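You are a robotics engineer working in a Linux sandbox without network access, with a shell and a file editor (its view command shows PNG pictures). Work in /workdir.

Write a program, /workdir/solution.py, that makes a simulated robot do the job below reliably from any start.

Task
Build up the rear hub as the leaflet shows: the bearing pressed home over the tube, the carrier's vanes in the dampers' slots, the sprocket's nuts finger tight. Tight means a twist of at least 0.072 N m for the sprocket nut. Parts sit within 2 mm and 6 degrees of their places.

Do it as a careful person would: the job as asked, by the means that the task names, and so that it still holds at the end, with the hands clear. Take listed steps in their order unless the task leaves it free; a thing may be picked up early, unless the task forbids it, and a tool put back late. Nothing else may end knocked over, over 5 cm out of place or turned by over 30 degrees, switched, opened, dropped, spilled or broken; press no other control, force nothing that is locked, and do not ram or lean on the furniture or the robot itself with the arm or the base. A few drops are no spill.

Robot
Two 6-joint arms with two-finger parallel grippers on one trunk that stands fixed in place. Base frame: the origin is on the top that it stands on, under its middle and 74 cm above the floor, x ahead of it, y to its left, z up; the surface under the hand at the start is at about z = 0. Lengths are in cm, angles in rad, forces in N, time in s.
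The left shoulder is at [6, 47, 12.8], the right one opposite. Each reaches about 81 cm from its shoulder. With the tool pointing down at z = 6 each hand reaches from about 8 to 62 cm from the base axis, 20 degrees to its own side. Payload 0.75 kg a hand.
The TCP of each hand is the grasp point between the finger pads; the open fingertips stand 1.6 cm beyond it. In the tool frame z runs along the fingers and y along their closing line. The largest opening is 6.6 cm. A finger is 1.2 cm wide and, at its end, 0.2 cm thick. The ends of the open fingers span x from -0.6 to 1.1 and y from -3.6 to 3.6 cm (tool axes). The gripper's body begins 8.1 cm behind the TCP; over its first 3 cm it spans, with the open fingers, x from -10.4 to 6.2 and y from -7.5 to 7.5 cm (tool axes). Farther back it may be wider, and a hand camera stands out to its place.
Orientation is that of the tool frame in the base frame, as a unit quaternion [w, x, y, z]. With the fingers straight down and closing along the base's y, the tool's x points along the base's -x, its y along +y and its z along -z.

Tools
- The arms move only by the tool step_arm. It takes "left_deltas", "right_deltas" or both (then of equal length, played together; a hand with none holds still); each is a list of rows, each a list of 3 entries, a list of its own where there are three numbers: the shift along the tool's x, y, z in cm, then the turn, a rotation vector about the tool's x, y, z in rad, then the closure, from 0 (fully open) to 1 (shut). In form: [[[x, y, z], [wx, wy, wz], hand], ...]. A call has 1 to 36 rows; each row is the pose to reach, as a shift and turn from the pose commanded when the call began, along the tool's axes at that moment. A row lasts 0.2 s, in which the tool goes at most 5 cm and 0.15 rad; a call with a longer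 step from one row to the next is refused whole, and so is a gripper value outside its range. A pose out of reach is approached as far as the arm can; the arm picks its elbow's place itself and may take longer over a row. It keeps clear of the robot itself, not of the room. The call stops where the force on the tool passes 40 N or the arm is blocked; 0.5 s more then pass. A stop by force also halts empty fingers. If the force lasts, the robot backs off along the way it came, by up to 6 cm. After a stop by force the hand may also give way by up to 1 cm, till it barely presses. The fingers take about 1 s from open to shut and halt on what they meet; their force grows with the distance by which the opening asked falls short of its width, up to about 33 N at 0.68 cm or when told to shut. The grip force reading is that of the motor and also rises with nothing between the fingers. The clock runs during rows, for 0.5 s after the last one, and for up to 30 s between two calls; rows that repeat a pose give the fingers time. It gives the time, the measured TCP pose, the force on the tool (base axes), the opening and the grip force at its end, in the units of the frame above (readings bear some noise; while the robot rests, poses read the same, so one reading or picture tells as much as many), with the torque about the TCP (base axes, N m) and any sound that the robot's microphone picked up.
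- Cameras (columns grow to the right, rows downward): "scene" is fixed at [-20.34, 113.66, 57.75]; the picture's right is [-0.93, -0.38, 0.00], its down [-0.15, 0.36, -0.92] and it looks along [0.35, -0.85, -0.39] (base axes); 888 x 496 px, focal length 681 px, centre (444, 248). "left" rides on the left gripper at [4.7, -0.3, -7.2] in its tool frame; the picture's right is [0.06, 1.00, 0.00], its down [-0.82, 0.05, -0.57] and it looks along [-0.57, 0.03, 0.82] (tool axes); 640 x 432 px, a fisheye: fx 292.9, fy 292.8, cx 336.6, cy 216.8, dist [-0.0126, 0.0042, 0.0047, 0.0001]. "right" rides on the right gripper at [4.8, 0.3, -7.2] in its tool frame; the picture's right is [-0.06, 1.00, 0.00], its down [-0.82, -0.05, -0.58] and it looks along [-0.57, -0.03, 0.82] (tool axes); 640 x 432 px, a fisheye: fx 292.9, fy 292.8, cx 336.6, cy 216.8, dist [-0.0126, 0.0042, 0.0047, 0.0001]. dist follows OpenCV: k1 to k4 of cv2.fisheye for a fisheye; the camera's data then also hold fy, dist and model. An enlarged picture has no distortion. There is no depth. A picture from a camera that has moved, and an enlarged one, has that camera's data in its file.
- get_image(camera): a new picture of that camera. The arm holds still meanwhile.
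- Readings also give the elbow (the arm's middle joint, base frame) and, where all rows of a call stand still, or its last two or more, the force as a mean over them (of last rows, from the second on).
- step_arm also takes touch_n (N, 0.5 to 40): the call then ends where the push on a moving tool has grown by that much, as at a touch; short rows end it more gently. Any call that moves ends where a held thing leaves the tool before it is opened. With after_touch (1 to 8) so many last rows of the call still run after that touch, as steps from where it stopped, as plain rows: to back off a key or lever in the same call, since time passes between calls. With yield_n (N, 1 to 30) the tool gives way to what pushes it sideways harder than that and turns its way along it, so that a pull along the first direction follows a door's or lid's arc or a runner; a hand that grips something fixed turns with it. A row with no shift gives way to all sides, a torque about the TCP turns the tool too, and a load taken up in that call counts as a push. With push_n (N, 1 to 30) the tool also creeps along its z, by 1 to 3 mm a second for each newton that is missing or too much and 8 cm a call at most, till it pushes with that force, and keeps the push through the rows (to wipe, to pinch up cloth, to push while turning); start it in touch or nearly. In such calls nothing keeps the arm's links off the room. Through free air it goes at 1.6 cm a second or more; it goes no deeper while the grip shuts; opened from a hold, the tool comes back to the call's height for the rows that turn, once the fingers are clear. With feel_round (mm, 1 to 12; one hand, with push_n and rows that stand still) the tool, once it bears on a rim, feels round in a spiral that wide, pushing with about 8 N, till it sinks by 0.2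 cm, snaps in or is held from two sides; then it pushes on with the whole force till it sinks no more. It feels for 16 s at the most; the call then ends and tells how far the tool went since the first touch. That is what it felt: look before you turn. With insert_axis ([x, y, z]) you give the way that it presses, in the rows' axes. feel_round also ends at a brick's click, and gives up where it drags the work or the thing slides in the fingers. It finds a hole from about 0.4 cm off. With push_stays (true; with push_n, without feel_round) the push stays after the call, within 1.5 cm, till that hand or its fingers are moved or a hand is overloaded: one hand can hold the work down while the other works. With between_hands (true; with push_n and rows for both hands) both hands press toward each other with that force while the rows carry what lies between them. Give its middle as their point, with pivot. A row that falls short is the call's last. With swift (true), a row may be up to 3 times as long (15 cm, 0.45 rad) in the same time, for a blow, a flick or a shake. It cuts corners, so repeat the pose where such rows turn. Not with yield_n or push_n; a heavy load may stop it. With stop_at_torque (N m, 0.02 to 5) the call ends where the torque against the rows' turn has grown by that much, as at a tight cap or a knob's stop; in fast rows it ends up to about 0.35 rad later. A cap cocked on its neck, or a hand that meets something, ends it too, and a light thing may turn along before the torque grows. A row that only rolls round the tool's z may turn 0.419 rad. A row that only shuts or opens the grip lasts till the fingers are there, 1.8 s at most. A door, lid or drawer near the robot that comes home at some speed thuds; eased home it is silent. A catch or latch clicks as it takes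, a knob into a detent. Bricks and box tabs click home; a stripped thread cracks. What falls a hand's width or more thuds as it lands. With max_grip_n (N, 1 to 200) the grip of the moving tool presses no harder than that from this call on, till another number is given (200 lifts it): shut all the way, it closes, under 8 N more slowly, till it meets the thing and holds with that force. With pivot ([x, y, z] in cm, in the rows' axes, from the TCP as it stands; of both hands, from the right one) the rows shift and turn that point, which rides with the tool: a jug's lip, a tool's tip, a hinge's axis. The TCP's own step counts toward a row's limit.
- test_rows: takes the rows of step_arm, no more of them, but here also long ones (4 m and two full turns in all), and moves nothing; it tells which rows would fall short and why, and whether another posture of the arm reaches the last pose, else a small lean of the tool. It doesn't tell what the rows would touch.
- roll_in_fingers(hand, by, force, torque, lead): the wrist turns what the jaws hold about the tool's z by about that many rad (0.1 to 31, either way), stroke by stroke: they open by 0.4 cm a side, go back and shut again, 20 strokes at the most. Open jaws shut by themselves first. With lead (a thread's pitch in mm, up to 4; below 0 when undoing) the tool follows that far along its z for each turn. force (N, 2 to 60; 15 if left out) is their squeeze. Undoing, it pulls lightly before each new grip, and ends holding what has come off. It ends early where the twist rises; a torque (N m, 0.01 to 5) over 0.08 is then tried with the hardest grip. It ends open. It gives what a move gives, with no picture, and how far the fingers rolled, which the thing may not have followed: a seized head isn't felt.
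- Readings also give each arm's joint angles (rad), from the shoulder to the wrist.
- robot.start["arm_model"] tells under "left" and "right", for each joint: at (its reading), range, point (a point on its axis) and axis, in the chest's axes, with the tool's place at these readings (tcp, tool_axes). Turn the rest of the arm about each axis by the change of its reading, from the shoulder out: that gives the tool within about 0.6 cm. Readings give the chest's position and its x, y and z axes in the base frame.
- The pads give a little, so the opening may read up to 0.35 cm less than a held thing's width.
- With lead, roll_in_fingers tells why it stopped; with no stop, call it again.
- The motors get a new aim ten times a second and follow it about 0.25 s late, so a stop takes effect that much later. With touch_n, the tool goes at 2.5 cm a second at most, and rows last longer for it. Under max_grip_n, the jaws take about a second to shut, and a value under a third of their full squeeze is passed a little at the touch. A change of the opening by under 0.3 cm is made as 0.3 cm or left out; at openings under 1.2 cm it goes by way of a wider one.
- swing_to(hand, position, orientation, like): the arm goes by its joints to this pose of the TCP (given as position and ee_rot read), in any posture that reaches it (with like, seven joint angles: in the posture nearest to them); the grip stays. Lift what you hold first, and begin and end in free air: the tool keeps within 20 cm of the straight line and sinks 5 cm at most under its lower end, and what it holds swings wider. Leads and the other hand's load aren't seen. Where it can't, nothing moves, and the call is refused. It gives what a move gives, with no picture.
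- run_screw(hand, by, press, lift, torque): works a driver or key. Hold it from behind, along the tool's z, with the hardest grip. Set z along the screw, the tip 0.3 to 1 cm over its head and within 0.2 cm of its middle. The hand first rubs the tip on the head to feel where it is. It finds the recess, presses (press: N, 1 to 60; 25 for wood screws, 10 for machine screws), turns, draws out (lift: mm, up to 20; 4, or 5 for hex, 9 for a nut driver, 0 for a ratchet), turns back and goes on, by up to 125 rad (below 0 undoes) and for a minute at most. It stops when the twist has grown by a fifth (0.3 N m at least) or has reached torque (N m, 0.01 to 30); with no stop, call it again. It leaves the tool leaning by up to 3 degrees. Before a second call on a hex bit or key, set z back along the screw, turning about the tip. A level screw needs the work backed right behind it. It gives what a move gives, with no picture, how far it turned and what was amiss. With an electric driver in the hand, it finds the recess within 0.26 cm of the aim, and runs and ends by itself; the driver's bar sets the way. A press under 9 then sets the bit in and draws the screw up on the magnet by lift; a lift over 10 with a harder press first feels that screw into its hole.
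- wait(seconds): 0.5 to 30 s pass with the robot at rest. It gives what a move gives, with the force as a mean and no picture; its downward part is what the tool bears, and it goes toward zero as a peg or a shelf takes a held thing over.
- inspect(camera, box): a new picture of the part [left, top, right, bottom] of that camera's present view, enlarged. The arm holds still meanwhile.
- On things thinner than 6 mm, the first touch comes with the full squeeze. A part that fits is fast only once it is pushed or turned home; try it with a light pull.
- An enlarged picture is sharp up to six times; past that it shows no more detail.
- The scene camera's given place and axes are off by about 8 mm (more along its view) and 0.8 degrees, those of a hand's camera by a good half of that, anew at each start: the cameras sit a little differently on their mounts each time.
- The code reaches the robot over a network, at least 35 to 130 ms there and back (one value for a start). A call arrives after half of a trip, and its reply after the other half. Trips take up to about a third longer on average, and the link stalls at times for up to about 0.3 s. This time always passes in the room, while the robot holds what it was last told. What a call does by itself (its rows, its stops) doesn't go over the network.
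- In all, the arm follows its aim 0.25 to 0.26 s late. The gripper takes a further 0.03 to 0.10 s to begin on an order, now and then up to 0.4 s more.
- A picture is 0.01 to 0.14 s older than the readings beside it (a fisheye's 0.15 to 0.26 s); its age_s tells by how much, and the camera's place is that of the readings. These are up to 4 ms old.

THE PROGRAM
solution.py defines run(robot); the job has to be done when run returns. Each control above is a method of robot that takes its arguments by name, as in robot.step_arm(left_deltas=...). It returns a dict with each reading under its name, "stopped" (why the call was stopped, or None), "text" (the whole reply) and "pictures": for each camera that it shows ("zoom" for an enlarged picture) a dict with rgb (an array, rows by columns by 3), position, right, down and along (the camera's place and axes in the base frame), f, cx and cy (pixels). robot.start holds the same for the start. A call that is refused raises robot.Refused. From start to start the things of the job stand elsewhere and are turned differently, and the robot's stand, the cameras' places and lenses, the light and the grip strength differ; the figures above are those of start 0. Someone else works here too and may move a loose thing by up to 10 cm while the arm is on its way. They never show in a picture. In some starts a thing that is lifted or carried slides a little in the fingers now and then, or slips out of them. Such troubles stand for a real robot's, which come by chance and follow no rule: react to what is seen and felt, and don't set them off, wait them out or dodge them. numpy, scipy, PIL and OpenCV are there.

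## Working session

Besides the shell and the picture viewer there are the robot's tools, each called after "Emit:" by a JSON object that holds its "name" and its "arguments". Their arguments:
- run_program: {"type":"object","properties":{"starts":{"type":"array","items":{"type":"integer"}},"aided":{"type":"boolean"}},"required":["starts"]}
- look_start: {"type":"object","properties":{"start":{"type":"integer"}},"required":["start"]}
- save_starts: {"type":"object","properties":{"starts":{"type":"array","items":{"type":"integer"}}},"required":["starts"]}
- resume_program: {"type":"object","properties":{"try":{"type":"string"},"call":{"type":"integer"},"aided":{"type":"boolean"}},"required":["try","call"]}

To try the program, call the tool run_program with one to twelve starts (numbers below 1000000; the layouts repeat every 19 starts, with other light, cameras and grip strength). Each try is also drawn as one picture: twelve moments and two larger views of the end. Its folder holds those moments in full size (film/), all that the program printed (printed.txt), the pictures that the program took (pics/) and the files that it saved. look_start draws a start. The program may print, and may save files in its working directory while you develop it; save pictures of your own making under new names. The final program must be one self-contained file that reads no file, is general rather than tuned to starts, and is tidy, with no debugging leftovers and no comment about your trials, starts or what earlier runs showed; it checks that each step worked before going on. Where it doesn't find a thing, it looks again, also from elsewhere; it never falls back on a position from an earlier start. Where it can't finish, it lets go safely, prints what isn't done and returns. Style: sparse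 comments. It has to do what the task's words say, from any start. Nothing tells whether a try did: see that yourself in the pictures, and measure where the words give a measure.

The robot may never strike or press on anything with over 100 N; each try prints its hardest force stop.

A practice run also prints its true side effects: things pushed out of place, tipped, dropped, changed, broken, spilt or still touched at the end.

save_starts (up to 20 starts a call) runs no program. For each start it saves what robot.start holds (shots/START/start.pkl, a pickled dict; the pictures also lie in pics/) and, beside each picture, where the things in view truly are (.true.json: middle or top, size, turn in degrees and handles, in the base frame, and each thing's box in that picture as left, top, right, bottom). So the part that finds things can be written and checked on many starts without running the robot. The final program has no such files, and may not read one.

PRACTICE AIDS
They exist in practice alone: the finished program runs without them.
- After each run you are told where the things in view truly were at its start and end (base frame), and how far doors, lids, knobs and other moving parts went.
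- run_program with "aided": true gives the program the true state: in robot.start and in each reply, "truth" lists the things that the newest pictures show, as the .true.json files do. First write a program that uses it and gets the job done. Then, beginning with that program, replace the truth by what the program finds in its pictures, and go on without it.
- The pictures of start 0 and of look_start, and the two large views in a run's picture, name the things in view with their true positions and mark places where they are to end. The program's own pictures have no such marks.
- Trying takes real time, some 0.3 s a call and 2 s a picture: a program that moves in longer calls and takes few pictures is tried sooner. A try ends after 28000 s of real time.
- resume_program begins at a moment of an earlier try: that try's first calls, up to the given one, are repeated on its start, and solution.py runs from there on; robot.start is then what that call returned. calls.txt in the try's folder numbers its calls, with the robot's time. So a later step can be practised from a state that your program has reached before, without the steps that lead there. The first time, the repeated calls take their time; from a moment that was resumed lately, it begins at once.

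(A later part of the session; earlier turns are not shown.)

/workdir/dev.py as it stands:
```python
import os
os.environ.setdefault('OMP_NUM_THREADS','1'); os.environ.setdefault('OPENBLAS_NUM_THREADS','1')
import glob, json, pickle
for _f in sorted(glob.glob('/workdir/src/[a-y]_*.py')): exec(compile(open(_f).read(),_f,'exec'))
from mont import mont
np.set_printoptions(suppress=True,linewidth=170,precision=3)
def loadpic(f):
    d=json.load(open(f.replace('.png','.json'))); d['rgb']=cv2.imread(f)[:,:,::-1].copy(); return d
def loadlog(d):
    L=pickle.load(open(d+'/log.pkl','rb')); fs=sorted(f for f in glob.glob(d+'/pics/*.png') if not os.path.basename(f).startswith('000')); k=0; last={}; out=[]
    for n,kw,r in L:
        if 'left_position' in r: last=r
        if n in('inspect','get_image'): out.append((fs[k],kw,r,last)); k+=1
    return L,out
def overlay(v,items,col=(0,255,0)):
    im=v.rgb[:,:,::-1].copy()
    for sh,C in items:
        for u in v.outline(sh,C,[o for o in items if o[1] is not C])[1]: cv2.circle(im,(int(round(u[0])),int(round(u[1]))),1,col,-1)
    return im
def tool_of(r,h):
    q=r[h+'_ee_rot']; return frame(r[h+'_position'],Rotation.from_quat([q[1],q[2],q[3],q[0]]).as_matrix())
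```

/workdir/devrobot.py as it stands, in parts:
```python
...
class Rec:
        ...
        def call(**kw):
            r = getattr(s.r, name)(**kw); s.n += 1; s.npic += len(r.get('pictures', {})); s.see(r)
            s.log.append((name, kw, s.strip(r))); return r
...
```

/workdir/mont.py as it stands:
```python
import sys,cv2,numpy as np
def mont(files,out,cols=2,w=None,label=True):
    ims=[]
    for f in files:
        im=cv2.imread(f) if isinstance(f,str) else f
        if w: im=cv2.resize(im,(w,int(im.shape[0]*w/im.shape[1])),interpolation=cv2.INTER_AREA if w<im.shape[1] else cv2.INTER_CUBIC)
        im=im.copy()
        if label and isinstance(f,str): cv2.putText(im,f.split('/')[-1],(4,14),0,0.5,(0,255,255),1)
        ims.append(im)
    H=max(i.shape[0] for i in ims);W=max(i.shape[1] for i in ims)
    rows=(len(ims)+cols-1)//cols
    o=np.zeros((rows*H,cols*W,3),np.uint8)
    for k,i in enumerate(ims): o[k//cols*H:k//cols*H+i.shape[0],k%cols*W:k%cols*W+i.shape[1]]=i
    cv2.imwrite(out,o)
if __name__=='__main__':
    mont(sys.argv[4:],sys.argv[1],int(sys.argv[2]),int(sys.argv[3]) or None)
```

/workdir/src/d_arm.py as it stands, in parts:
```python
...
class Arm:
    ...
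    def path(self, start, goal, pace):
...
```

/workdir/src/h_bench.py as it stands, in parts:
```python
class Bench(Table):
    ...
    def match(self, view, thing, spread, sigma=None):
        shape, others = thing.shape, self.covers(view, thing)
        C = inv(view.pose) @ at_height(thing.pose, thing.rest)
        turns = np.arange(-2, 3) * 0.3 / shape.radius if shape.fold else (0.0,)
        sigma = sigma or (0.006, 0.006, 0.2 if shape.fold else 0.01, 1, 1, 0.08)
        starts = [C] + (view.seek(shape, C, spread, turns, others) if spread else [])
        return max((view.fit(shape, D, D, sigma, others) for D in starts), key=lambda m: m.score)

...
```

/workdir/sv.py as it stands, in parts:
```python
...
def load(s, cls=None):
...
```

Emit:
{"name": "run_program", "arguments": {"starts": [228,229,230,231,232,233,234,235,236,237,238,239], "aided": true}}

```text
start 228: the program ran to its end; ended at 1487 s after 1079 calls; force stops 0; side effects: none; picture: runs/028_start228/film.png
truly, at the start (base frame, cm): rear wheel hub middle [18.5, 12.8, 3.5], turned -74.0 degrees; distance tube middle [13.0, -8.6, 2.4], turned -28.0 degrees; rubber damper middle [33.8, 3.6, 1.2], turned 88.0 degrees; rubber damper middle [43.2, -25.4, 1.2], turned -170.0 degrees; rubber damper middle [20.3, -9.3, 1.2], turned -175.0 degrees; rubber damper middle [19.3, -19.1, 1.2], turned 21.0 degrees; sprocket carrier middle [34.4, -8.1, 2.3], turned 16.0 degrees; rear sprocket middle [34.5, 31.0, 2.5], turned -90.0 degrees; wheel bearing middle [12.2, -0.6, 0.6], turned 30.0 degrees; sprocket nut middle [40.8, 13.2, 0.5], turned -57.0 degrees; sprocket nut middle [24.0, 36.5, 0.5], turned 72.0 degrees; sprocket nut middle [26.9, 26.0, 0.5], turned 120.0 degrees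; sprocket nut middle [41.7, 22.3, 0.5], turned 8.0 degrees; leaflet middle [57.9, 3.2, 13.3], turned -96.0 degrees
truly, at the end (base frame, cm): rear wheel hub middle [16.2, -3.3, 3.5], turned -77.0 degrees; distance tube middle [16.2, -3.4, 3.4], turned -30.0 degrees; rubber damper middle [15.2, 0.4, 5.8], turned 103.0 degrees; rubber damper middle [17.0, -7.1, 5.8], turned -77.0 degrees; rubber damper middle [12.4, -4.2, 5.8], turned -167.0 degrees; rubber damper middle [19.9, -2.5, 5.8], turned 14.0 degrees; sprocket carrier middle [16.1, -3.4, 7.7], turned 13.0 degrees; rear sprocket middle [21.9, 3.0, 5.7], turned -154.0 degrees; wheel bearing middle [16.2, -3.3, 6.5], turned 29.0 degrees; sprocket nut middle [40.8, 13.2, 0.5], turned -57.0 degrees; sprocket nut middle [24.0, 36.5, 0.5], turned 72.0 degrees; sprocket nut middle [26.9, 26.0, 0.5], turned 120.0 degrees; sprocket nut middle [41.7, 22.3, 0.5], turned 8.0 degrees
Not done: sprocket, nut 1, nut 2, nut 3, nut 4, centring the carrier (no sprocket is to be seen)
calls 1079 hitches 11

start 229: the program ran to its end; ended at 955 s after 610 calls; force stops 0; side effects: none; picture: runs/028_start229/film.png
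truly, at the start (base frame, cm): rear wheel hub middle [29.2, 9.0, 3.5], turned -88.0 degrees; distance tube middle [15.8, 1.5, 2.4], turned -160.0 degrees; rubber damper middle [10.2, -20.0, 1.2], turned -155.0 degrees; rubber damper middle [7.1, -9.9, 1.2], turned 23.0 degrees; rubber damper middle [42.2, -19.3, 1.2], turned -36.0 degrees; rubber damper middle [35.6, -28.7, 1.2], turned -87.0 degrees; sprocket carrier middle [27.7, -12.7, 2.3], turned -77.0 degrees; rear sprocket middle [29.5, 26.0, 2.5], turned -90.0 degrees; wheel bearing middle [19.6, -34.3, 0.6], turned -117.0 degrees; sprocket nut middle [8.4, 32.2, 0.5], turned -35.0 degrees; sprocket nut middle [7.0, 5.1, 0.5], turned 94.0 degrees; sprocket nut middle [10.9, 8.5, 0.5], turned 78.0 degrees; sprocket nut middle [19.9, 36.7, 0.5], turned -11.0 degrees; leaflet middle [52.5, 7.6, 13.3], turned -89.0 degrees
truly, at the end (base frame, cm): rear wheel hub middle [19.4, 1.3, 3.5], turned -99.0 degrees; distance tube middle [19.4, 1.4, 3.4], turned -172.0 degrees; rubber damper middle [20.1, 5.2, 5.8], turned 81.0 degrees; rubber damper middle [18.8, -2.5, 5.8], turned -100.0 degrees; sprocket carrier middle [19.5, 1.4, 7.7], turned -99.0 degrees; rear sprocket middle [19.5, 1.4, 8.0], turned 170.0 degrees; sprocket nut middle [23.1, 4.0, 8.8], turned -48.0 degrees; sprocket nut middle [16.9, 5.0, 8.8], turned 9.0 degrees; sprocket nut middle [22.1, -2.2, 8.8], turned -47.0 degrees
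Not done: nut 4, centring the carrier (the nut is out of reach)
calls 610 hitches 10

start 230: the program ran to its end; ended at 1031 s after 621 calls; force stops 0; side effects: none; picture: runs/028_start230/film.png
truly, at the start (base frame, cm): rear wheel hub middle [30.7, -7.5, 3.5], turned -89.0 degrees; distance tube middle [40.2, -21.7, 2.4], turned 91.0 degrees; rubber damper middle [13.8, 1.3, 1.2], turned -133.0 degrees; rubber damper middle [6.7, -14.9, 1.2], turned 125.0 degrees; rubber damper middle [31.7, -27.0, 1.2], turned 114.0 degrees; rubber damper middle [43.7, -15.1, 1.2], turned -17.0 degrees; sprocket carrier middle [50.5, -38.1, 2.3], turned -155.0 degrees; rear sprocket middle [34.5, 21.0, 2.5], turned -90.0 degrees; wheel bearing middle [14.1, 10.5, 0.6], turned 68.0 degrees; sprocket nut middle [39.9, 7.5, 0.5], turned 57.0 degrees; sprocket nut middle [33.4, 7.9, 0.5], turned 147.0 degrees; sprocket nut middle [47.6, 1.0, 0.5], turned -96.0 degrees; sprocket nut middle [8.2, 24.8, 0.5], turned 106.0 degrees; leaflet middle [61.7, 4.4, 13.3], turned -87.0 degrees
truly, at the end (base frame, cm): rear wheel hub middle [19.7, -0.4, 3.5], turned -76.0 degrees; distance tube middle [19.6, -0.4, 3.4], turned 118.0 degrees; rubber damper middle [15.9, -1.2, 5.8], turned -166.0 degrees; rubber damper middle [20.6, -4.0, 5.8], turned -76.0 degrees; rubber damper middle [18.8, 3.3, 5.8], turned 104.0 degrees; rubber damper middle [23.4, 0.7, 5.8], turned 14.0 degrees; sprocket carrier middle [19.7, -0.2, 7.7], turned -76.0 degrees; rear sprocket middle [19.7, -0.1, 8.0], turned -167.0 degrees; wheel bearing middle [19.7, -0.4, 6.5], turned 60.0 degrees; sprocket nut middle [22.0, 3.7, 8.8], turned 4.0 degrees; sprocket nut middle [17.4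, -4.0, 8.8], turned 111.0 degrees; sprocket nut middle [23.5, -2.5, 8.8], turned -117.0 degrees; sprocket nut middle [15.8, 2.2, 8.8], turned 125.0 degrees
calls 621 hitches 0

start 231: the program ran to its end; ended at 226 s after 134 calls; force stops 0; side effects: none; picture: runs/028_start231/film.png
truly, at the start (base frame, cm): rear wheel hub middle [38.1, -6.7, 3.5], turned -86.0 degrees; distance tube middle [18.9, -40.2, 2.4], turned -139.0 degrees; rubber damper middle [21.2, -11.9, 1.2], turned 30.0 degrees; rubber damper middle [13.7, -27.3, 1.2], turned -137.0 degrees; rubber damper middle [32.2, -44.4, 1.2], turned 146.0 degrees; rubber damper middle [43.1, -42.5, 1.2], turned -24.0 degrees; sprocket carrier middle [32.2, -26.4, 2.3], turned -88.0 degrees; rear sprocket middle [34.5, 11.0, 2.5], turned -90.0 degrees; wheel bearing middle [20.4, 7.0, 0.6], turned -113.0 degrees; sprocket nut middle [44.0, 12.6, 0.5], turned 75.0 degrees; sprocket nut middle [18.7, -4.5, 0.5], turned 8.0 degrees; sprocket nut middle [14.1, -17.6, 0.5], turned 151.0 degrees; sprocket nut middle [36.5, 23.5, 0.5], turned -96.0 degrees; leaflet middle [57.5, -12.7, 13.3], turned -92.0 degrees
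truly, at the end (base frame, cm): rear wheel hub middle [38.1, -6.7, 3.5], turned -86.0 degrees; distance tube middle [18.9, -40.2, 2.4], turned -139.0 degrees; rubber damper middle [18.1, -9.6, 1.2], turned 2.0 degrees; rubber damper middle [13.7, -27.3, 1.2], turned -137.0 degrees; rubber damper middle [32.2, -44.4, 1.2], turned 146.0 degrees; rubber damper middle [43.1, -42.5, 1.2], turned -24.0 degrees; sprocket carrier middle [32.2, -26.4, 2.3], turned -88.0 degrees; rear sprocket middle [34.5, 11.0, 2.5], turned -90.0 degrees; wheel bearing middle [19.6, 16.2, 0.6], turned -113.0 degrees; sprocket nut middle [44.0, 12.6, 0.5], turned 75.0 degrees; sprocket nut middle [11.7, 12.1, 0.5], turned 1.0 degrees; sprocket nut middle [14.1, -17.6, 0.5], turned 151.0 degrees; sprocket nut middle [36.5, 23.5, 0.5], turned -96.0 degrees
Not done: tube, bearing, pressing the bearing, damper 1, damper 2, damper 3, damper 4, carrier, sprocket, nut 1, nut 2, nut 3, nut 4, centring the carrier (there is no room for the damper)
calls 134 hitches 9

start 232: the program ran to its end; ended at 2059 s after 1429 calls; force stops 3, the hardest at 55 N; side effects: none; picture: runs/028_start232/film.png
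truly, at the start (base frame, cm): rear wheel hub middle [43.4, 1.9, 3.5], turned -154.0 degrees; distance tube middle [8.3, 10.1, 2.4], turned 143.0 degrees; rubber damper middle [28.1, -5.4, 1.2], turned 37.0 degrees; rubber damper middle [28.7, -18.8, 1.2], turned -175.0 degrees; rubber damper middle [41.0, -38.2, 1.2], turned 133.0 degrees; rubber damper middle [25.7, -30.7, 1.2], turned 82.0 degrees; sprocket carrier middle [43.2, -19.5, 2.3], turned -13.0 degrees; rear sprocket middle [39.5, 26.0, 2.5], turned -90.0 degrees; wheel bearing middle [29.0, 11.3, 0.6], turned 64.0 degrees; sprocket nut middle [19.5, -7.3, 0.5], turned -149.0 degrees; sprocket nut middle [22.6, 7.7, 0.5], turned -40.0 degrees; sprocket nut middle [25.4, 24.9, 0.5], turned 107.0 degrees; sprocket nut middle [39.9, 17.8, 0.5], turned 20.0 degrees; leaflet middle [67.4, 11.6, 13.3], turned -90.0 degrees
truly, at the end (base frame, cm): rear wheel hub middle [19.7, 0.2, 3.5], turned -155.0 degrees; rubber damper middle [23.2, 1.8, 5.8], turned 23.0 degrees; rubber damper middle [21.2, -3.4, 5.8], turned -67.0 degrees; rubber damper middle [16.1, -1.4, 5.8], turned -156.0 degrees; rubber damper middle [18.1, 3.6, 5.8], turned 114.0 degrees; sprocket carrier middle [19.6, 0.2, 7.7], turned 23.0 degrees; rear sprocket middle [19.6, 0.2, 8.0], turned -157.0 degrees; wheel bearing middle [19.7, 0.2, 6.5], turned 67.0 degrees; sprocket nut middle [18.2, -17.6, 0.8], turned -161.0 degrees; sprocket nut middle [21.3, 4.3, 8.8], turned -48.0 degrees; sprocket nut middle [23.8, -1.5, 8.8], turned 76.0 degrees; sprocket nut middle [18.0, -4.0, 8.8], turned -165.0 degrees
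Not done: nut 4, centring the carrier (no nut is to be seen)
calls 1429 hitches 17

start 233: the program ran to its end; ended at 1504 s after 1136 calls; force stops 0; side effects: none; picture: runs/028_start233/film.png
truly, at the start (base frame, cm): rear wheel hub middle [42.1, 8.0, 3.5], turned -161.0 degrees; distance tube middle [21.5, -24.0, 2.4], turned 156.0 degrees; rubber damper middle [16.3, 2.7, 1.2], turned -168.0 degrees; rubber damper middle [37.4, -42.3, 1.2], turned -5.0 degrees; rubber damper middle [47.2, -35.5, 1.2], turned -52.0 degrees; rubber damper middle [49.2, -15.6, 1.2], turned -177.0 degrees; sprocket carrier middle [34.2, -12.4, 2.3], turned -57.0 degrees; rear sprocket middle [39.5, 26.0, 2.5], turned -90.0 degrees; wheel bearing middle [27.4, 16.5, 0.6], turned 37.0 degrees; sprocket nut middle [19.4, -13.0, 0.5], turned 132.0 degrees; sprocket nut middle [46.8, 27.9, 0.5], turned 0.0 degrees; sprocket nut middle [26.5, 6.7, 0.5], turned 64.0 degrees; sprocket nut middle [29.2, 39.2, 0.5], turned -6.0 degrees; leaflet middle [66.1, 8.1, 13.3], turned -91.0 degrees
truly, at the end (base frame, cm): rear wheel hub middle [21.9, -0.8, 3.5], turned -143.0 degrees; rubber damper middle [19.7, 2.3, 5.8], turned 128.0 degrees; rubber damper middle [37.9, -28.3, 2.4], turned 33.0 degrees; rubber damper middle [25.1, 1.5, 5.8], turned 38.0 degrees; rubber damper middle [18.8, -3.0, 5.8], turned -142.0 degrees; sprocket carrier middle [34.2, -12.4, 2.3], turned -57.0 degrees; rear sprocket middle [39.5, 26.0, 2.5], turned -90.0 degrees; wheel bearing middle [21.9, -0.8, 6.5], turned 10.0 degrees; sprocket nut middle [19.4, -13.0, 0.5], turned 132.0 degrees; sprocket nut middle [46.8, 27.9, 0.5], turned 0.0 degrees; sprocket nut middle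 [20.6, 18.0, 0.5], turned 83.0 degrees; sprocket nut middle [29.2, 39.2, 0.5], turned -6.0 degrees
Not done: damper 4, carrier, sprocket, nut 1, nut 2, nut 3, nut 4, centring the carrier (no damper is to be seen)
calls 1136 hitches 12

start 234: the program ran to its end; ended at 1674 s after 1082 calls; force stops 0; side effects: none; picture: runs/028_start234/film.png
truly, at the start (base frame, cm): rear wheel hub middle [27.5, 6.0, 3.5], turned -80.0 degrees; distance tube middle [20.5, -8.3, 2.4], turned 4.0 degrees; rubber damper middle [28.7, -28.6, 1.2], turned 147.0 degrees; rubber damper middle [13.2, -29.7, 1.2], turned 88.0 degrees; rubber damper middle [48.9, -26.6, 1.2], turned -113.0 degrees; rubber damper middle [7.7, -12.3, 1.2], turned -134.0 degrees; sprocket carrier middle [39.5, -11.8, 2.3], turned -77.0 degrees; rear sprocket middle [34.5, 26.0, 2.5], turned -90.0 degrees; wheel bearing middle [43.5, -34.9, 0.6], turned 125.0 degrees; sprocket nut middle [20.1, 33.7, 0.5], turned 14.0 degrees; sprocket nut middle [36.4, 18.5, 0.5], turned -49.0 degrees; sprocket nut middle [11.3, -3.9, 0.5], turned 103.0 degrees; sprocket nut middle [10.6, 20.2, 0.5], turned 57.0 degrees; leaflet middle [59.6, 13.6, 13.3], turned -93.0 degrees
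truly, at the end (base frame, cm): rear wheel hub middle [23.6, -1.2, 3.5], turned -80.0 degrees; distance tube middle [23.6, -1.2, 3.4], turned 5.0 degrees; rubber damper middle [19.7, -1.9, 5.8], turned -171.0 degrees; rubber damper middle [23.0, 2.6, 5.8], turned 99.0 degrees; sprocket carrier middle [23.6, -1.2, 7.7], turned -80.0 degrees; rear sprocket middle [23.6, -1.2, 8.0], turned -170.0 degrees; wheel bearing middle [23.6, -1.2, 6.5], turned -179.0 degrees; sprocket nut middle [26.2, 2.4, 8.8], turned -58.0 degrees; sprocket nut middle [27.3, -3.8, 8.8], turned 119.0 degrees; sprocket nut middle [21.0, -4.9, 8.8], turned -31.0 degrees; sprocket nut middle [19.9, 1.4, 8.8], turned 63.0 degrees
calls 1082 hitches 8

start 235: the program ran to its end; ended at 1122 s after 680 calls; force stops 0; side effects: none; picture: runs/028_start235/film.png
truly, at the start (base frame, cm): rear wheel hub middle [31.5, 12.1, 3.5], turned -71.0 degrees; distance tube middle [7.2, 12.3, 2.4], turned -3.0 degrees; rubber damper middle [14.4, -18.0, 1.2], turned -50.0 degrees; rubber damper middle [50.5, -15.1, 1.2], turned 37.0 degrees; rubber damper middle [56.8, -26.0, 1.2], turned 18.0 degrees; rubber damper middle [18.1, -36.9, 1.2], turned -89.0 degrees; sprocket carrier middle [32.3, -10.5, 2.3], turned -88.0 degrees; rear sprocket middle [34.5, 31.0, 2.5], turned -90.0 degrees; wheel bearing middle [6.6, 7.2, 0.6], turned 117.0 degrees; sprocket nut middle [27.8, 42.8, 0.5], turned 68.0 degrees; sprocket nut middle [17.3, 11.0, 0.5], turned 19.0 degrees; sprocket nut middle [10.6, 28.4, 0.5], turned 24.0 degrees; leaflet middle [57.0, 19.0, 13.3], turned -89.0 degrees
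truly, at the end (base frame, cm): rear wheel hub middle [20.8, 0.2, 3.5], turned -69.0 degrees; sprocket carrier middle [20.8, 0.2, 7.7], turned -70.0 degrees; rear sprocket middle [20.8, 0.2, 8.0], turned -161.0 degrees; sprocket nut middle [16.7, 2.2, 8.8], turned 8.0 degrees; sprocket nut middle [18.8, -3.8, 8.8], turned 9.0 degrees; sprocket nut middle [22.7, 4.3, 8.8], turned 8.0 degrees; sprocket nut middle [24.8, -1.7, 8.8], turned 10.0 degrees; leaflet middle [57.0, 19.0, 13.3], turned -89.0 degrees
calls 680 hitches 2

start 236: the program ran to its end; ended at 1078 s after 665 calls; force stops 0; side effects: none; picture: runs/028_start236/film.png
truly, at the start (base frame, cm): rear wheel hub middle [33.0, -6.3, 3.5], turned -82.0 degrees; distance tube middle [21.2, 2.0, 2.4], turned -167.0 degrees; rubber damper middle [29.3, -32.6, 1.2], turned -91.0 degrees; rubber damper middle [23.2, -23.6, 1.2], turned 171.0 degrees; rubber damper middle [13.7, -33.1, 1.2], turned 68.0 degrees; rubber damper middle [38.8, -39.8, 1.2], turned 38.0 degrees; sprocket carrier middle [45.4, -25.4, 2.3], turned -109.0 degrees; rear sprocket middle [39.5, 16.0, 2.5], turned -90.0 degrees; wheel bearing middle [13.4, 0.2, 0.6], turned 23.0 degrees; sprocket nut middle [10.2, -9.2, 0.5], turned 97.0 degrees; sprocket nut middle [17.6, 14.7, 0.5], turned 24.0 degrees; sprocket nut middle [29.4, 12.0, 0.5], turned 153.0 degrees; sprocket nut middle [32.5, 26.6, 0.5], turned 32.0 degrees; leaflet middle [66.0, -6.4, 13.3], turned -89.0 degrees
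truly, at the end (base frame, cm): rear wheel hub middle [25.3, -0.6, 3.5], turned -84.0 degrees; distance tube middle [25.2, -0.7, 3.4], turned -167.0 degrees; rubber damper middle [25.6, -4.5, 5.8], turned -84.0 degrees; rubber damper middle [21.4, -0.9, 5.8], turned -176.0 degrees; rubber damper middle [29.2, -0.3, 5.8], turned 4.0 degrees; rubber damper middle [25.0, 3.2, 5.8], turned 94.0 degrees; sprocket carrier middle [25.3, -0.6, 7.7], turned -86.0 degrees; rear sprocket middle [25.3, -0.6, 8.0], turned -177.0 degrees; wheel bearing middle [25.3, -0.6, 6.5], turned 65.0 degrees; sprocket nut middle [28.7, -3.6, 8.8], turned 82.0 degrees; sprocket nut middle [21.9, 2.4, 8.8], turned 53.0 degrees; sprocket nut middle [22.3, -4.0, 8.8], turned 99.0 degrees; sprocket nut middle [28.2, 2.8, 8.8], turned 24.0 degrees
calls 665 hitches 1

start 237: the program ran to its end; ended at 1057 s after 638 calls; force stops 0; side effects: none; picture: runs/028_start237/film.png
truly, at the start (base frame, cm): rear wheel hub middle [30.5, -5.0, 3.5], turned -80.0 degrees; distance tube middle [23.4, -25.2, 2.4], turned 53.0 degrees; rubber damper middle [11.3, -25.2, 1.2], turned -97.0 degrees; rubber damper middle [41.7, -48.6, 1.2], turned 30.0 degrees; rubber damper middle [46.7, -0.8, 1.2], turned 32.0 degrees; rubber damper middle [25.1, -44.7, 1.2], turned -112.0 degrees; sprocket carrier middle [35.2, -26.0, 2.3], turned 45.0 degrees; rear sprocket middle [39.5, 16.0, 2.5], turned -90.0 degrees; wheel bearing middle [42.5, -40.6, 0.6], turned 166.0 degrees; sprocket nut middle [31.1, 30.3, 0.5], turned 79.0 degrees; sprocket nut middle [48.8, 20.2, 0.5], turned 105.0 degrees; sprocket nut middle [11.2, 19.5, 0.5], turned -33.0 degrees; sprocket nut middle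 [49.4, 6.2, 0.5], turned -89.0 degrees; leaflet middle [63.2, -5.5, 13.3], turned -95.0 degrees
truly, at the end (base frame, cm): rear wheel hub middle [23.0, -0.7, 3.5], turned -82.0 degrees; distance tube middle [23.0, -0.7, 3.4], turned 74.0 degrees; rubber damper middle [23.5, -4.4, 5.8], turned -83.0 degrees; rubber damper middle [22.5, 3.1, 5.8], turned 97.0 degrees; rubber damper middle [26.9, -0.3, 5.8], turned 7.0 degrees; sprocket carrier middle [23.0, -0.8, 7.7], turned 98.0 degrees; rear sprocket middle [23.0, -0.8, 8.0], turned -172.0 degrees; wheel bearing middle [23.0, -0.7, 6.5], turned -164.0 degrees; sprocket nut middle [25.7, 2.7, 8.8], turned 27.0 degrees; sprocket nut middle [20.3, -4.4, 8.8], turned 0.0 degrees; sprocket nut middle [19.4, 1.9, 8.8], turned -62.0 degrees; sprocket nut middle [26.6, -3.6, 8.8], turned -124.0 degrees
calls 638 hitches 2

start 238: the program ran to its end; ended at 204 s after 113 calls; force stops 0; side effects: none; picture: runs/028_start238/film.png
truly, at the start (base frame, cm): rear wheel hub middle [13.7, 13.1, 3.5], turned 103.0 degrees; distance tube middle [34.7, -44.5, 2.4], turned 24.0 degrees; rubber damper middle [20.7, -5.0, 1.2], turned 152.0 degrees; rubber damper middle [8.9, -8.2, 1.2], turned -148.0 degrees; rubber damper middle [50.5, -38.1, 1.2], turned -7.0 degrees; rubber damper middle [20.6, -25.7, 1.2], turned -124.0 degrees; sprocket carrier middle [39.3, -23.9, 2.3], turned 5.0 degrees; rear sprocket middle [39.5, 16.0, 2.5], turned -90.0 degrees; wheel bearing middle [36.8, -36.1, 0.6], turned 48.0 degrees; sprocket nut middle [29.1, 22.2, 0.5], turned 35.0 degrees; sprocket nut middle [45.3, 0.3, 0.5], turned 111.0 degrees; sprocket nut middle [32.7, 1.6, 0.5], turned -99.0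 degrees; sprocket nut middle [22.9, 25.4, 0.5], turned 100.0 degrees; leaflet middle [65.4, -15.5, 13.3], turned -90.0 degrees
truly, at the end (base frame, cm): rear wheel hub middle [13.7, 13.1, 3.5], turned 103.0 degrees; distance tube middle [34.7, -44.5, 2.4], turned 24.0 degrees; rubber damper middle [21.6, -6.1, 1.2], turned 135.0 degrees; rubber damper middle [8.9, -8.2, 1.2], turned -148.0 degrees; rubber damper middle [50.5, -38.1, 1.2], turned -7.0 degrees; rubber damper middle [20.6, -25.7, 1.2], turned -124.0 degrees; sprocket carrier middle [39.3, -23.9, 2.3], turned 5.0 degrees; rear sprocket middle [39.5, 16.0, 2.5], turned -90.0 degrees; wheel bearing middle [36.8, -36.1, 0.6], turned 48.0 degrees; sprocket nut middle [29.1, 22.2, 0.5], turned 35.0 degrees; sprocket nut middle [45.3, 0.3, 0.5], turned 111.0 degrees; sprocket nut middle [33.6, 28.0, 0.5], turned -75.0 degrees; sprocket nut middle [22.9, 25.4, 0.5], turned 100.0 degrees
Not done: tube, bearing, pressing the bearing, damper 1, damper 2, damper 3, damper 4, carrier, sprocket, nut 1, nut 2, nut 3, nut 4, centring the carrier (there is no room for the damper)
calls 113 hitches 9

start 239: the program ran to its end; ended at 1156 s after 687 calls; force stops 0; side effects: none; picture: runs/028_start239/film.png
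truly, at the start (base frame, cm): rear wheel hub middle [30.0, -5.1, 3.5], turned -86.0 degrees; distance tube middle [38.5, -43.3, 2.4], turned 158.0 degrees; rubber damper middle [21.8, -19.2, 1.2], turned 24.0 degrees; rubber damper middle [21.5, -31.1, 1.2], turned -180.0 degrees; rubber damper middle [43.9, -7.6, 1.2], turned 159.0 degrees; rubber damper middle [22.5, -40.8, 1.2], turned -70.0 degrees; sprocket carrier middle [44.2, -23.7, 2.3], turned 36.0 degrees; rear sprocket middle [39.5, 16.0, 2.5], turned -90.0 degrees; wheel bearing middle [39.1, -37.7, 0.6], turned 180.0 degrees; sprocket nut middle [19.0, -0.6, 0.5], turned -120.0 degrees; sprocket nut middle [52.6, 5.4, 0.5], turned -4.0 degrees; sprocket nut middle [15.4, -0.5, 0.5], turned 110.0 degrees; sprocket nut middle [27.6, 31.5, 0.5], turned 124.0 degrees; leaflet middle [66.3, -1.7, 13.3], turned -89.0 degrees
truly, at the end (base frame, cm): rear wheel hub middle [23.0, -1.0, 3.5], turned -85.0 degrees; distance tube middle [23.0, -1.1, 3.4], turned -132.0 degrees; rubber damper middle [23.3, -4.8, 5.8], turned -86.0 degrees; rubber damper middle [19.1, -1.2, 5.8], turned -176.0 degrees; rubber damper middle [22.6, 2.8, 5.8], turned 95.0 degrees; rubber damper middle [26.8, -0.6, 5.8], turned 5.0 degrees; sprocket carrier middle [22.9, -0.9, 7.7], turned 94.0 degrees; rear sprocket middle [22.9, -0.8, 8.0], turned -176.0 degrees; wheel bearing middle [23.0, -1.0, 6.5], turned -131.0 degrees; sprocket nut middle [11.0, 10.1, 0.5], turned 180.0 degrees; sprocket nut middle [52.6, 5.4, 0.5], turned -4.0 degrees; sprocket nut middle [26.3, -3.8, 8.8], turned 86.0 degrees; sprocket nut middle [25.8, 2.5, 8.8], turned 85.0 degrees
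Not done: nut 3, nut 4, centring the carrier (the carrier is not where it was)
calls 687 hitches 12
```

```bash
cd /workdir
for s in 228 229 231 232 233 234 235 236 237 238 239; do echo == $s; grep "HITCH" runs/028_start$s/trace.txt | cut -c1-150 | awk '{k=$0; sub(/^ *[0-9]+ /,"",k); if(k==p){c++}else{if(c)print "   x" c+1; c=0; print}; p=k} END{if(c)print "   x" c+1}'; done
```

```text
== 228
 158 !! HITCH the tube does not go in
 193 !! HITCH the bearing slipped out of the fingers
 390 !! HITCH the sprocket slipped out of the fingers
 476 !! HITCH no sprocket is to be seen
   x8
== 229
 355 !! HITCH the sprocket slipped out of the fingers
 609 !! HITCH the nut is out of reach
   x9
== 231
 121 !! HITCH there is no room for the damper
   x9
== 232
 159 !! HITCH the hub is not where it was
 408 !! HITCH the fingers have not got the sprocket
 420 !! HITCH stopped in row 3 (left hand): the force on the tool passed its limit at 54 N (the readings are from after the stop); the commanded pose 
 421 !! HITCH stopped in row 3 (left hand): the force on the tool passed its limit at 46 N (the readings are from after the stop); the commanded pose 
 422 !! HITCH stopped in row 3 (left hand): the force on the tool passed its limit at 55 N (the readings are from after the stop); the commanded pose 
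 437 !! HITCH the sprocket does not go in
 638 !! HITCH the nut slipped out of the fingers
 679 !! HITCH the fingers have not got the nut
 739 !! HITCH the nut slipped out of the fingers
 826 !! HITCH no nut is to be seen
   x8
== 233
 124 !! HITCH the damper slipped out of the fingers
 224 !! HITCH the bearing does not go in
 322 !! HITCH the damper slipped out of the fingers
 447 !! HITCH no damper is to be seen
   x9
== 234
 121 !! HITCH the tube slipped out of the fingers
 227 !! HITCH no tube is to be seen
   x3
 429 !! HITCH the tube does not go in
 490 !! HITCH the bearing does not go in
   x2
 735 !! HITCH the sprocket does not go in
== 235
 342 !! HITCH the fingers have not got the sprocket
 414 !! HITCH the fingers have not got the nut
== 236
 359 !! HITCH the sprocket does not go in
== 237
 137 !! HITCH the bearing does not go in
 166 !! HITCH the damper is not where it was
== 238
 100 !! HITCH there is no room for the damper
   x9
== 239
 153 !! HITCH the tube does not go in
   x2
 361 !! HITCH the carrier does not go in
 563 !! HITCH the carrier is not where it was
   x9
```

```bash
cd /workdir && grep -n "" runs/028_start228/trace.txt | sed -n '/STEP 9/,$p' | cut -c1-190 | head -40; echo; grep -B12 -A6 -m1 "HITCH the damper" runs/028_start233/trace.txt | cut -c1-190
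```

```text
129: 378 STEP 9 t 543
130: 378  GRASP sprocket left (34.58 30.82 2.20 | -0.1 tilt 0.0) span 33 cost 0.0 q5 -0.4
131: 381    match l sprocket 0.89 n340 [0.10 0.03 -0.00 deg | 0.02 0.00 0.02] true d(-0.1 0.2) z[2.2, 2.8] yaw 0 tilt 0
132: 387    lower False left -0.01 push 1.8
133: 388    grasped w 1.15 push 3.8 [0.00 0.00 0.00 deg | 0.00 0.04 0.04]
134: 390 !! HITCH the sprocket slipped out of the fingers
135: 391    lane (array([20.951,  0.527]), array([20.951,  0.527])) []
136: 391  LOOK FOR sprocket
137: 393    stock 1 missing ['sprocket']
138: 395    stock 1 missing ['sprocket']
139: 397    stock 1 missing ['sprocket']
140: 399    stock 1 missing ['sprocket']
141: 401    stock 1 missing ['sprocket']
142: 438    stock 18 missing ['sprocket']
143: 476    stock 18 missing ['sprocket']
144: 476 !! HITCH no sprocket is to be seen
145: 476    lane (array([20.951,  0.527]), array([20.951,  0.527])) []
146: 476  LOOK FOR sprocket
147: 478    stock 1 missing ['sprocket']
148: 480    stock 1 missing ['sprocket']
149: 482    stock 1 missing ['sprocket']
150: 484    stock 1 missing ['sprocket']
151: 486    stock 1 missing ['sprocket']
152: 524    stock 18 missing ['sprocket']
153: 562    stock 18 missing ['sprocket']
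154: 562 !! HITCH no sprocket is to be seen
155: 562    lane (array([20.951,  0.527]), array([20.951,  0.527])) []
156: 562  LOOK FOR sprocket
157: 564    stock 1 missing ['sprocket']
158: 566    stock 1 missing ['sprocket']
159: 568    stock 1 missing ['sprocket']
160: 570    stock 1 missing ['sprocket']
161: 572    stock 1 missing ['sprocket']
162: 610    stock 18 missing ['sprocket']
163: 648    stock 18 missing ['sprocket']
164: 648 !! HITCH no sprocket is to be seen
165: 648    lane (array([20.951,  0.527]), array([20.951,  0.527])) []
166: 648  LOOK FOR sprocket
167: 650    stock 1 missing ['sprocket']
168: 652    stock 1 missing ['sprocket']

  72    match l sprocket 0.90 n405 [-0.53 0.14 0.02 deg | 0.06 -0.10 -0.04] true d(0.4 0.0) z[2.2, 2.8] yaw 0 tilt 0
  72    stock 18 missing ['nut']
  90    stock 9 missing ['nut']
 109    stock 9 missing ['nut']
 109    found hub(41,8) car(34,-13) spr(39,26) tub(21,-24) bea(27,17) dam(37,-43) nut(19,-13) dam(16,3) nut(29,39) dam(49,-16) nut(26,7) dam(47,-36) sta(39,26) [[-1.8, 0.3, 0.1, 4.4, 0.9, 2.
 109 STEP 1 t 0
 109    lane (array([41.477,  7.942]), array([21.,  0.])) ['damper', 'nut']
 109  GRASP damper right (15.57 2.51 0.00 | -168.1 tilt 0.0) span 50 cost 0.0 q5 0.1
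 111    match r damper 0.80 n107 [0.77 -0.22 0.24 deg | -0.12 0.09 -0.38] true d(0.6 0.3) z[0.0, 2.4] yaw -0 tilt 0
 121    lower False left 0.07 push 1.3
 122    grasped w 2.99 push 4.0 [0.00 0.00 0.00 deg | 0.03 0.06 0.02]
 123  SET DOWN damper
 124 !! HITCH the damper slipped out of the fingers
 126    lane (array([41.477,  7.942]), array([21.,  0.])) ['nut']
 126  GRASP nut left (25.87 6.62 0.00 | 3.0 tilt 0.0) span 45 cost 0.0 q5 0.4
 129    match l nut 0.91 n102 [-0.20 0.19 0.99 deg | -0.08 0.04 0.11] true d(0.7 0.0) z[0.0, 1.1] yaw 0 tilt 0
 137    lower False left -0.06 push 0.0
 138    grasped w 1.21 push 4.5 [0.00 0.00 0.00 deg | -0.00 -0.10 0.16]
 139  SET DOWN nut
```

```bash
cd /workdir && cat > drops.py <<'E'
import sys,re,pickle,numpy as np
for run in sys.argv[1:]:
    L=pickle.load(open(run+'/log.pkl','rb'))
    for l in open(run+'/trace.txt'):
        m=re.match(r' *(\d+) !! HITCH the (\w+) slipped out',l)
        if not m: continue
        n,name=int(m[1]),m[2]; _,k,r=L[n]; s='left' if 'left_deltas' in k else 'right'
        print(run[5:],n,name,s,'at',r[s+'_position'],'heard',r.get('heard'),'|',(r.get('stopped') or '')[:70])
        for j in range(n,min(n+60,len(L))):
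            t=L[j][2].get('truth'); t=t['things'] if isinstance(t,dict) else t
            c=[x for x in t or [] if name in x['name'] and (name!='sprocket' or 'rear' in x['name'])]
            if c and L[j][0]=='inspect':
                x=min(c,key=lambda x:np.hypot(*(np.array(x['centre'][:2])-r[s+'_position'][:2])))
                print('    ',j,{a:x[a] for a in ('centre','foot_top_z','yaw','tilt')}); break
E
python3 drops.py runs/028*; ls runs/028_start228 runs/028_start228/film; grep -h "slid [0-9.]*" runs/028*/trace.txt | awk '{if($5>0.3)print}' | cut -c1-170
```

```text
028_start228 193 bearing left at [25.75, 14.51, 10.86] heard None | stopped in row 16 (left hand): the held thing left the tool; the comma
     197 {'centre': [30.0, 18.1, 0.6], 'foot_top_z': [0.0, 1.2], 'yaw': 61.0, 'tilt': 0}
028_start228 390 sprocket left at [24.59, 1.19, 14.75] heard None | stopped in row 18 (left hand): the held thing left the tool; the comma
     393 {'centre': [21.9, 3.0, 5.7], 'foot_top_z': [-1.2, 12.5], 'yaw': -154.0, 'tilt': 46}
028_start229 355 sprocket left at [28.75, 12.33, 13.32] heard None | stopped in row 13 (left hand): the held thing left the tool; the comma
     359 {'centre': [28.4, 13.8, 0.3], 'foot_top_z': [0.0, 0.6], 'yaw': -142.0, 'tilt': 0}
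028_start232 638 nut right at [17.66, -16.54, 8.13] heard None | stopped in row 4 (right hand): the held thing left the tool; the comma
     643 {'centre': [17.9, -16.2, 0.5], 'foot_top_z': [0.0, 1.1], 'yaw': -169.0, 'tilt': 0}
028_start232 739 nut right at [18.69, -16.43, 13.23] heard None | stopped in row 8 (right hand): the held thing left the tool; the comma
     742 {'centre': [18.2, -17.6, 0.8], 'foot_top_z': [-0.4, 1.9], 'yaw': -161.0, 'tilt': 103}
028_start233 124 damper right at [11.68, -15.91, 6.7] heard None | stopped in row 12 (right hand): the held thing left the tool; the comm
     129 {'centre': [14.2, -12.8, 1.2], 'foot_top_z': [0.0, 2.4], 'yaw': -155.0, 'tilt': 0}
028_start233 322 damper right at [37.49, -26.46, 8.63] heard None | stopped in row 10 (right hand): the held thing left the tool; the comm
     326 {'centre': [37.9, -28.3, 2.4], 'foot_top_z': [-1.6, 6.4], 'yaw': 33.0, 'tilt': 90}
028_start234 121 tube right at [20.59, -7.55, 7.65] heard None | stopped in row 4 (right hand): the held thing left the tool; the comma
     126 {'centre': [20.7, -8.2, 2.4], 'foot_top_z': [0.0, 4.8], 'yaw': -8.0, 'tilt': 0}
runs/028_start228:
calls.txt
film
film.png
log.pkl
pics
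printed.txt
solution.py
states.pkl
trace.txt

runs/028_start228/film:
00_0s.png
01_38s.png
02_105s.png
03_167s.png
04_237s.png
05_334s.png
06_511s.png
07_702s.png
08_921s.png
09_1093s.png
10_1276s.png
11_1487s.png
 248    held 0.15/0.54 slid 1.99 [-5.54 2.32 -0.96 deg | -0.20 -0.51 -1.44] w 2.94 true d(-0.1 -0.1) z[7.2, 12.1] yaw 2 tilt 19
 253    held 0.53/0.62 slid 0.98 [-17.33 7.82 0.32 deg | -0.39 -0.78 -1.42] w 2.94 true d(-0.2 -0.2) z[6.9, 11.2] yaw 1 tilt 14
 243    held 0.45/0.66 slid 1.13 [-10.72 4.88 -1.06 deg | -0.08 -0.45 -0.21] w 2.96 true d(-0.4 -0.3) z[8.9, 12.7] yaw -0 tilt 10
 425    held 0.74/0.75 slid 0.61 [-0.97 -1.15 -2.07 deg | 0.06 0.04 -0.08] w 1.15 true d(-0.8 0.2) z[12.1, 13.5] yaw 0 tilt 2
 738    held 0.20/0.87 slid 1.52 [11.28 -1.01 -1.51 deg | 0.04 0.15 0.01] w 1.16 true d(0.3 -0.1) z[11.8, 15.5] yaw 0 tilt 12
 356    held 0.75/0.76 slid 0.33 [-0.14 -0.96 -1.20 deg | 0.04 0.05 -0.02] w 1.15 true d(-0.1 -0.0) z[11.8, 13.3] yaw 1 tilt 3
 196    held 0.48/0.56 slid 0.32 [-0.35 0.91 -1.48 deg | 0.05 -0.13 0.19] w 2.97 true d(0.5 0.3) z[7.5, 10.0] yaw 2 tilt 1
 245    held 0.49/0.62 slid 0.36 [1.36 1.74 2.03 deg | -0.06 0.17 -0.25] w 2.97 true d(0.3 0.3) z[7.4, 9.9] yaw -1 tilt 1
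 269    held 0.66/0.68 slid 0.38 [2.38 1.03 1.10 deg | 0.08 -0.13 -0.13] w 2.97 true d(0.3 0.4) z[9.2, 12.1] yaw -0 tilt 3
 349    held 0.78/0.79 slid 0.46 [-0.44 -0.90 -2.05 deg | 0.05 0.05 -0.15] w 1.16 true d(0.4 0.3) z[12.8, 14.1] yaw 1 tilt 2
 204    held 0.50/0.57 slid 0.33 [2.95 0.60 -0.16 deg | -0.01 0.14 -0.01] w 2.95 true d(-0.3 0.1) z[9.6, 12.1] yaw 0 tilt 1
 266    held 0.56/0.58 slid 0.32 [-1.51 0.47 -0.48 deg | -0.05 -0.14 -0.11] w 2.95 true d(-0.2 -0.0) z[9.9, 12.5] yaw 0 tilt 1
 272    held 0.55/0.63 slid 0.52 [0.75 -0.76 -1.09 deg | 0.02 0.11 0.17] w 2.95 true d(-0.1 0.3) z[7.7, 10.4] yaw 1 tilt 2
```

```bash
cd /workdir && cat > pic.py <<'E'
# pic.py RUN call... -> paths of the pictures taken at these calls
import sys,pickle,glob,os
def paths(run):
    L=pickle.load(open(run+'/log.pkl','rb'));fs=sorted(f for f in glob.glob(run+'/pics/*.png') if not os.path.basename(f).startswith('000'))
    return dict(zip([i for i,l in enumerate(L) if l[0] in('inspect','get_image')],fs))
if __name__=='__main__':
    P=paths(sys.argv[1]); print(' '.join(P[int(c)] for c in sys.argv[2:]))
E
python3 mont.py tmp/a.png 3 500 $(python3 pic.py runs/028_start228 393) $(python3 pic.py runs/028_start232 742) $(python3 pic.py runs/028_start233 326) $(python3 pic.py runs/028_start234 126) runs/028_start228/film/06_511s.png runs/028_start239/film/11*.png; sed -n '/ 121 /,/ 227 /p' runs/028_start234/trace.txt | cut -c1-150 | head -20
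```

```text
 121 !! HITCH the tube slipped out of the fingers
 123    lane (array([27.124,  6.033]), array([24., -1.])) []
 123  GRASP hub left (27.12 6.03 0.00 | 10.0 tilt 0.0) span 46 cost 0.0 q5 0.0
 126    match l hub 0.76 n451 [-0.21 0.10 0.09 deg | 0.03 -0.08 0.03] true d(0.3 0.0) z[0.0, 7.1] yaw -0 tilt 0
 133    lower False left -0.09 push 1.2
 134    grasped w 4.62 push 3.4 [0.00 0.00 0.00 deg | -0.07 -0.02 0.13]
 137    bear 0 z 5.88 [3.6, 2.0, -3.1]  
 140    match l hub 0.77 n459 [-0.19 0.22 -0.33 deg | -0.44 0.33 0.03] true d(0.3 0.1) z[0.0, 7.1] yaw -0 tilt 0
 140    lane (array([23.293, -0.99 ]), array([24., -1.])) []
 140  LOOK FOR tube
 143    stock 1 missing ['tube', 'nut']
 145    stock 1 missing ['tube', 'nut']
 147    stock 1 missing ['tube', 'nut']
 149    stock 1 missing ['tube', 'nut']
 151    stock 1 missing ['tube', 'nut']
 189    stock 18 missing ['tube', 'nut']
 227    stock 18 missing ['tube', 'nut']
```

View /workdir/tmp/a.png

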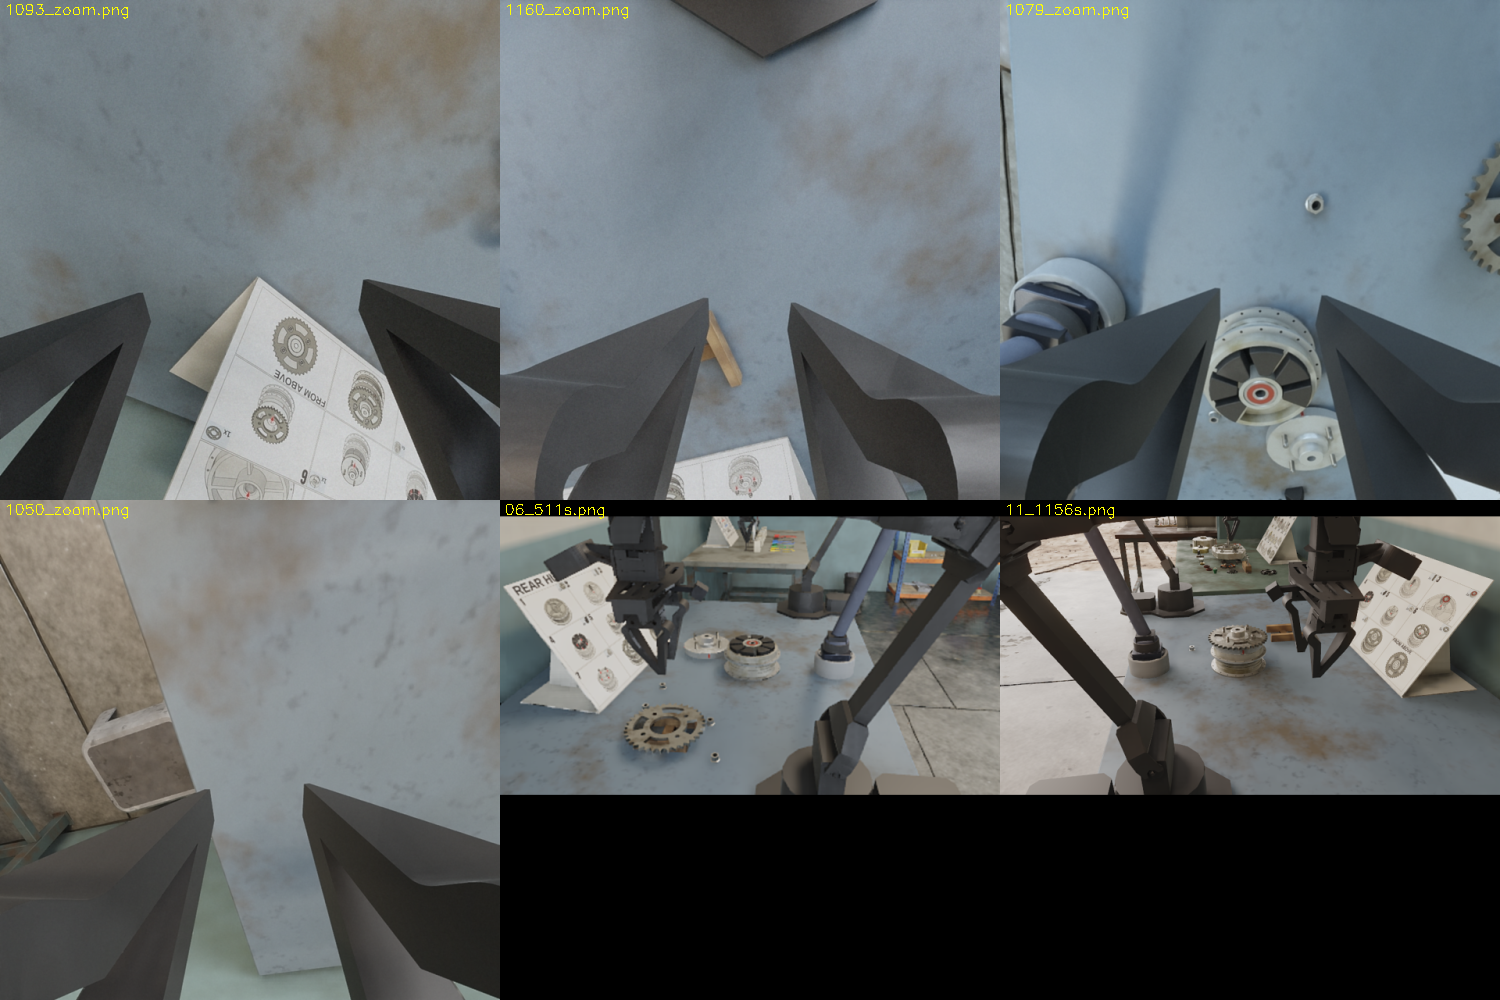

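```bash
cd /workdir && sed -i "s/startswith('000'))/startswith('000'));fs.sort(key=lambda f:int(os.path.basename(f).split('_')[0]))/" pic.py && sed -i "s/startswith('000')); k=0/startswith('000')); fs.sort(key=lambda f:int(os.path.basename(f).split('_')[0])); k=0/" dev.py && python3 mont.py tmp/a.png 3 500 $(python3 pic.py runs/028_start228 393) $(python3 pic.py runs/028_start232 742) $(python3 pic.py runs/028_start233 326) $(python3 pic.py runs/028_start234 143 145) $(python3 pic.py runs/028_start239 563); grep -B6 -A14 -m1 "HITCH the carrier is not" runs/028_start239/trace.txt | cut -c1-160
```

```text
 551  GRASP nut left (12.10 9.95 0.00 | -179.7 tilt 0.0) span 38 cost 0.0 q5 0.2
 553    match l nut 0.85 n103 [-0.21 0.19 0.09 deg | 0.02 0.02 -0.19] true d(-1.0 0.2) z[0.0, 1.1] yaw -0 tilt 0
 558    lower False left -0.03 push 0.4
 559    grasped w 1.21 push 6.3 [0.00 0.00 0.00 deg | 0.00 0.08 0.07]
 562    held 0.65/0.65 slid 0.08 [0.03 0.01 0.10 deg | -0.01 0.05 0.00] w 1.21 true d(-0.9 0.2) z[12.9, 13.9] yaw -0 tilt 1
 563    match l carrier 0.48 n103 [0.05 -0.10 0.15 deg | -0.10 0.12 -0.12] true d(-0.9 0.1) z[5.4, 10.0] yaw -0 tilt 0
 563 !! HITCH the carrier is not where it was
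 563  LOOK FOR sprocket
 566    stock 1 missing []
 566    lane (array([23.891, -0.828]), array([23.891, -0.828])) []
 569    held 0.69/0.69 slid 0.01 [0.02 -0.00 0.13 deg | -0.00 0.06 -0.01] w 1.21 true d(-0.9 0.2) z[12.4, 13.5] yaw -0 tilt 1
 570    match l carrier 0.37 n100 [-0.03 -0.02 0.43 deg | -0.00 0.02 -0.02] true d(-1.0 -0.1) z[5.4, 10.0] yaw -0 tilt 0
 570 !! HITCH the carrier is not where it was
 570  LOOK FOR sprocket
 573    stock 1 missing []
 573    lane (array([23.914, -0.85 ]), array([23.914, -0.85 ])) []
 573  SET DOWN nut
 576    held 0.66/0.66 slid 0.01 [0.04 0.10 0.28 deg | -0.01 0.06 -0.02] w 1.21 true d(-0.9 0.1) z[2.1, 3.2] yaw -1 tilt 1
 580    lower True left 0.70 push 19.5
 582  GRASP nut left (30.01 42.09 0.00 | -112.3 tilt 0.0) span 25 cost 0.0 q5 0.2
 584    match l nut 0.78 n103 [0.12 0.14 -0.01 deg | 0.01 -0.00 0.17] true d(-0.8 0.1) z[0.0, 1.1] yaw -1 tilt 0
```

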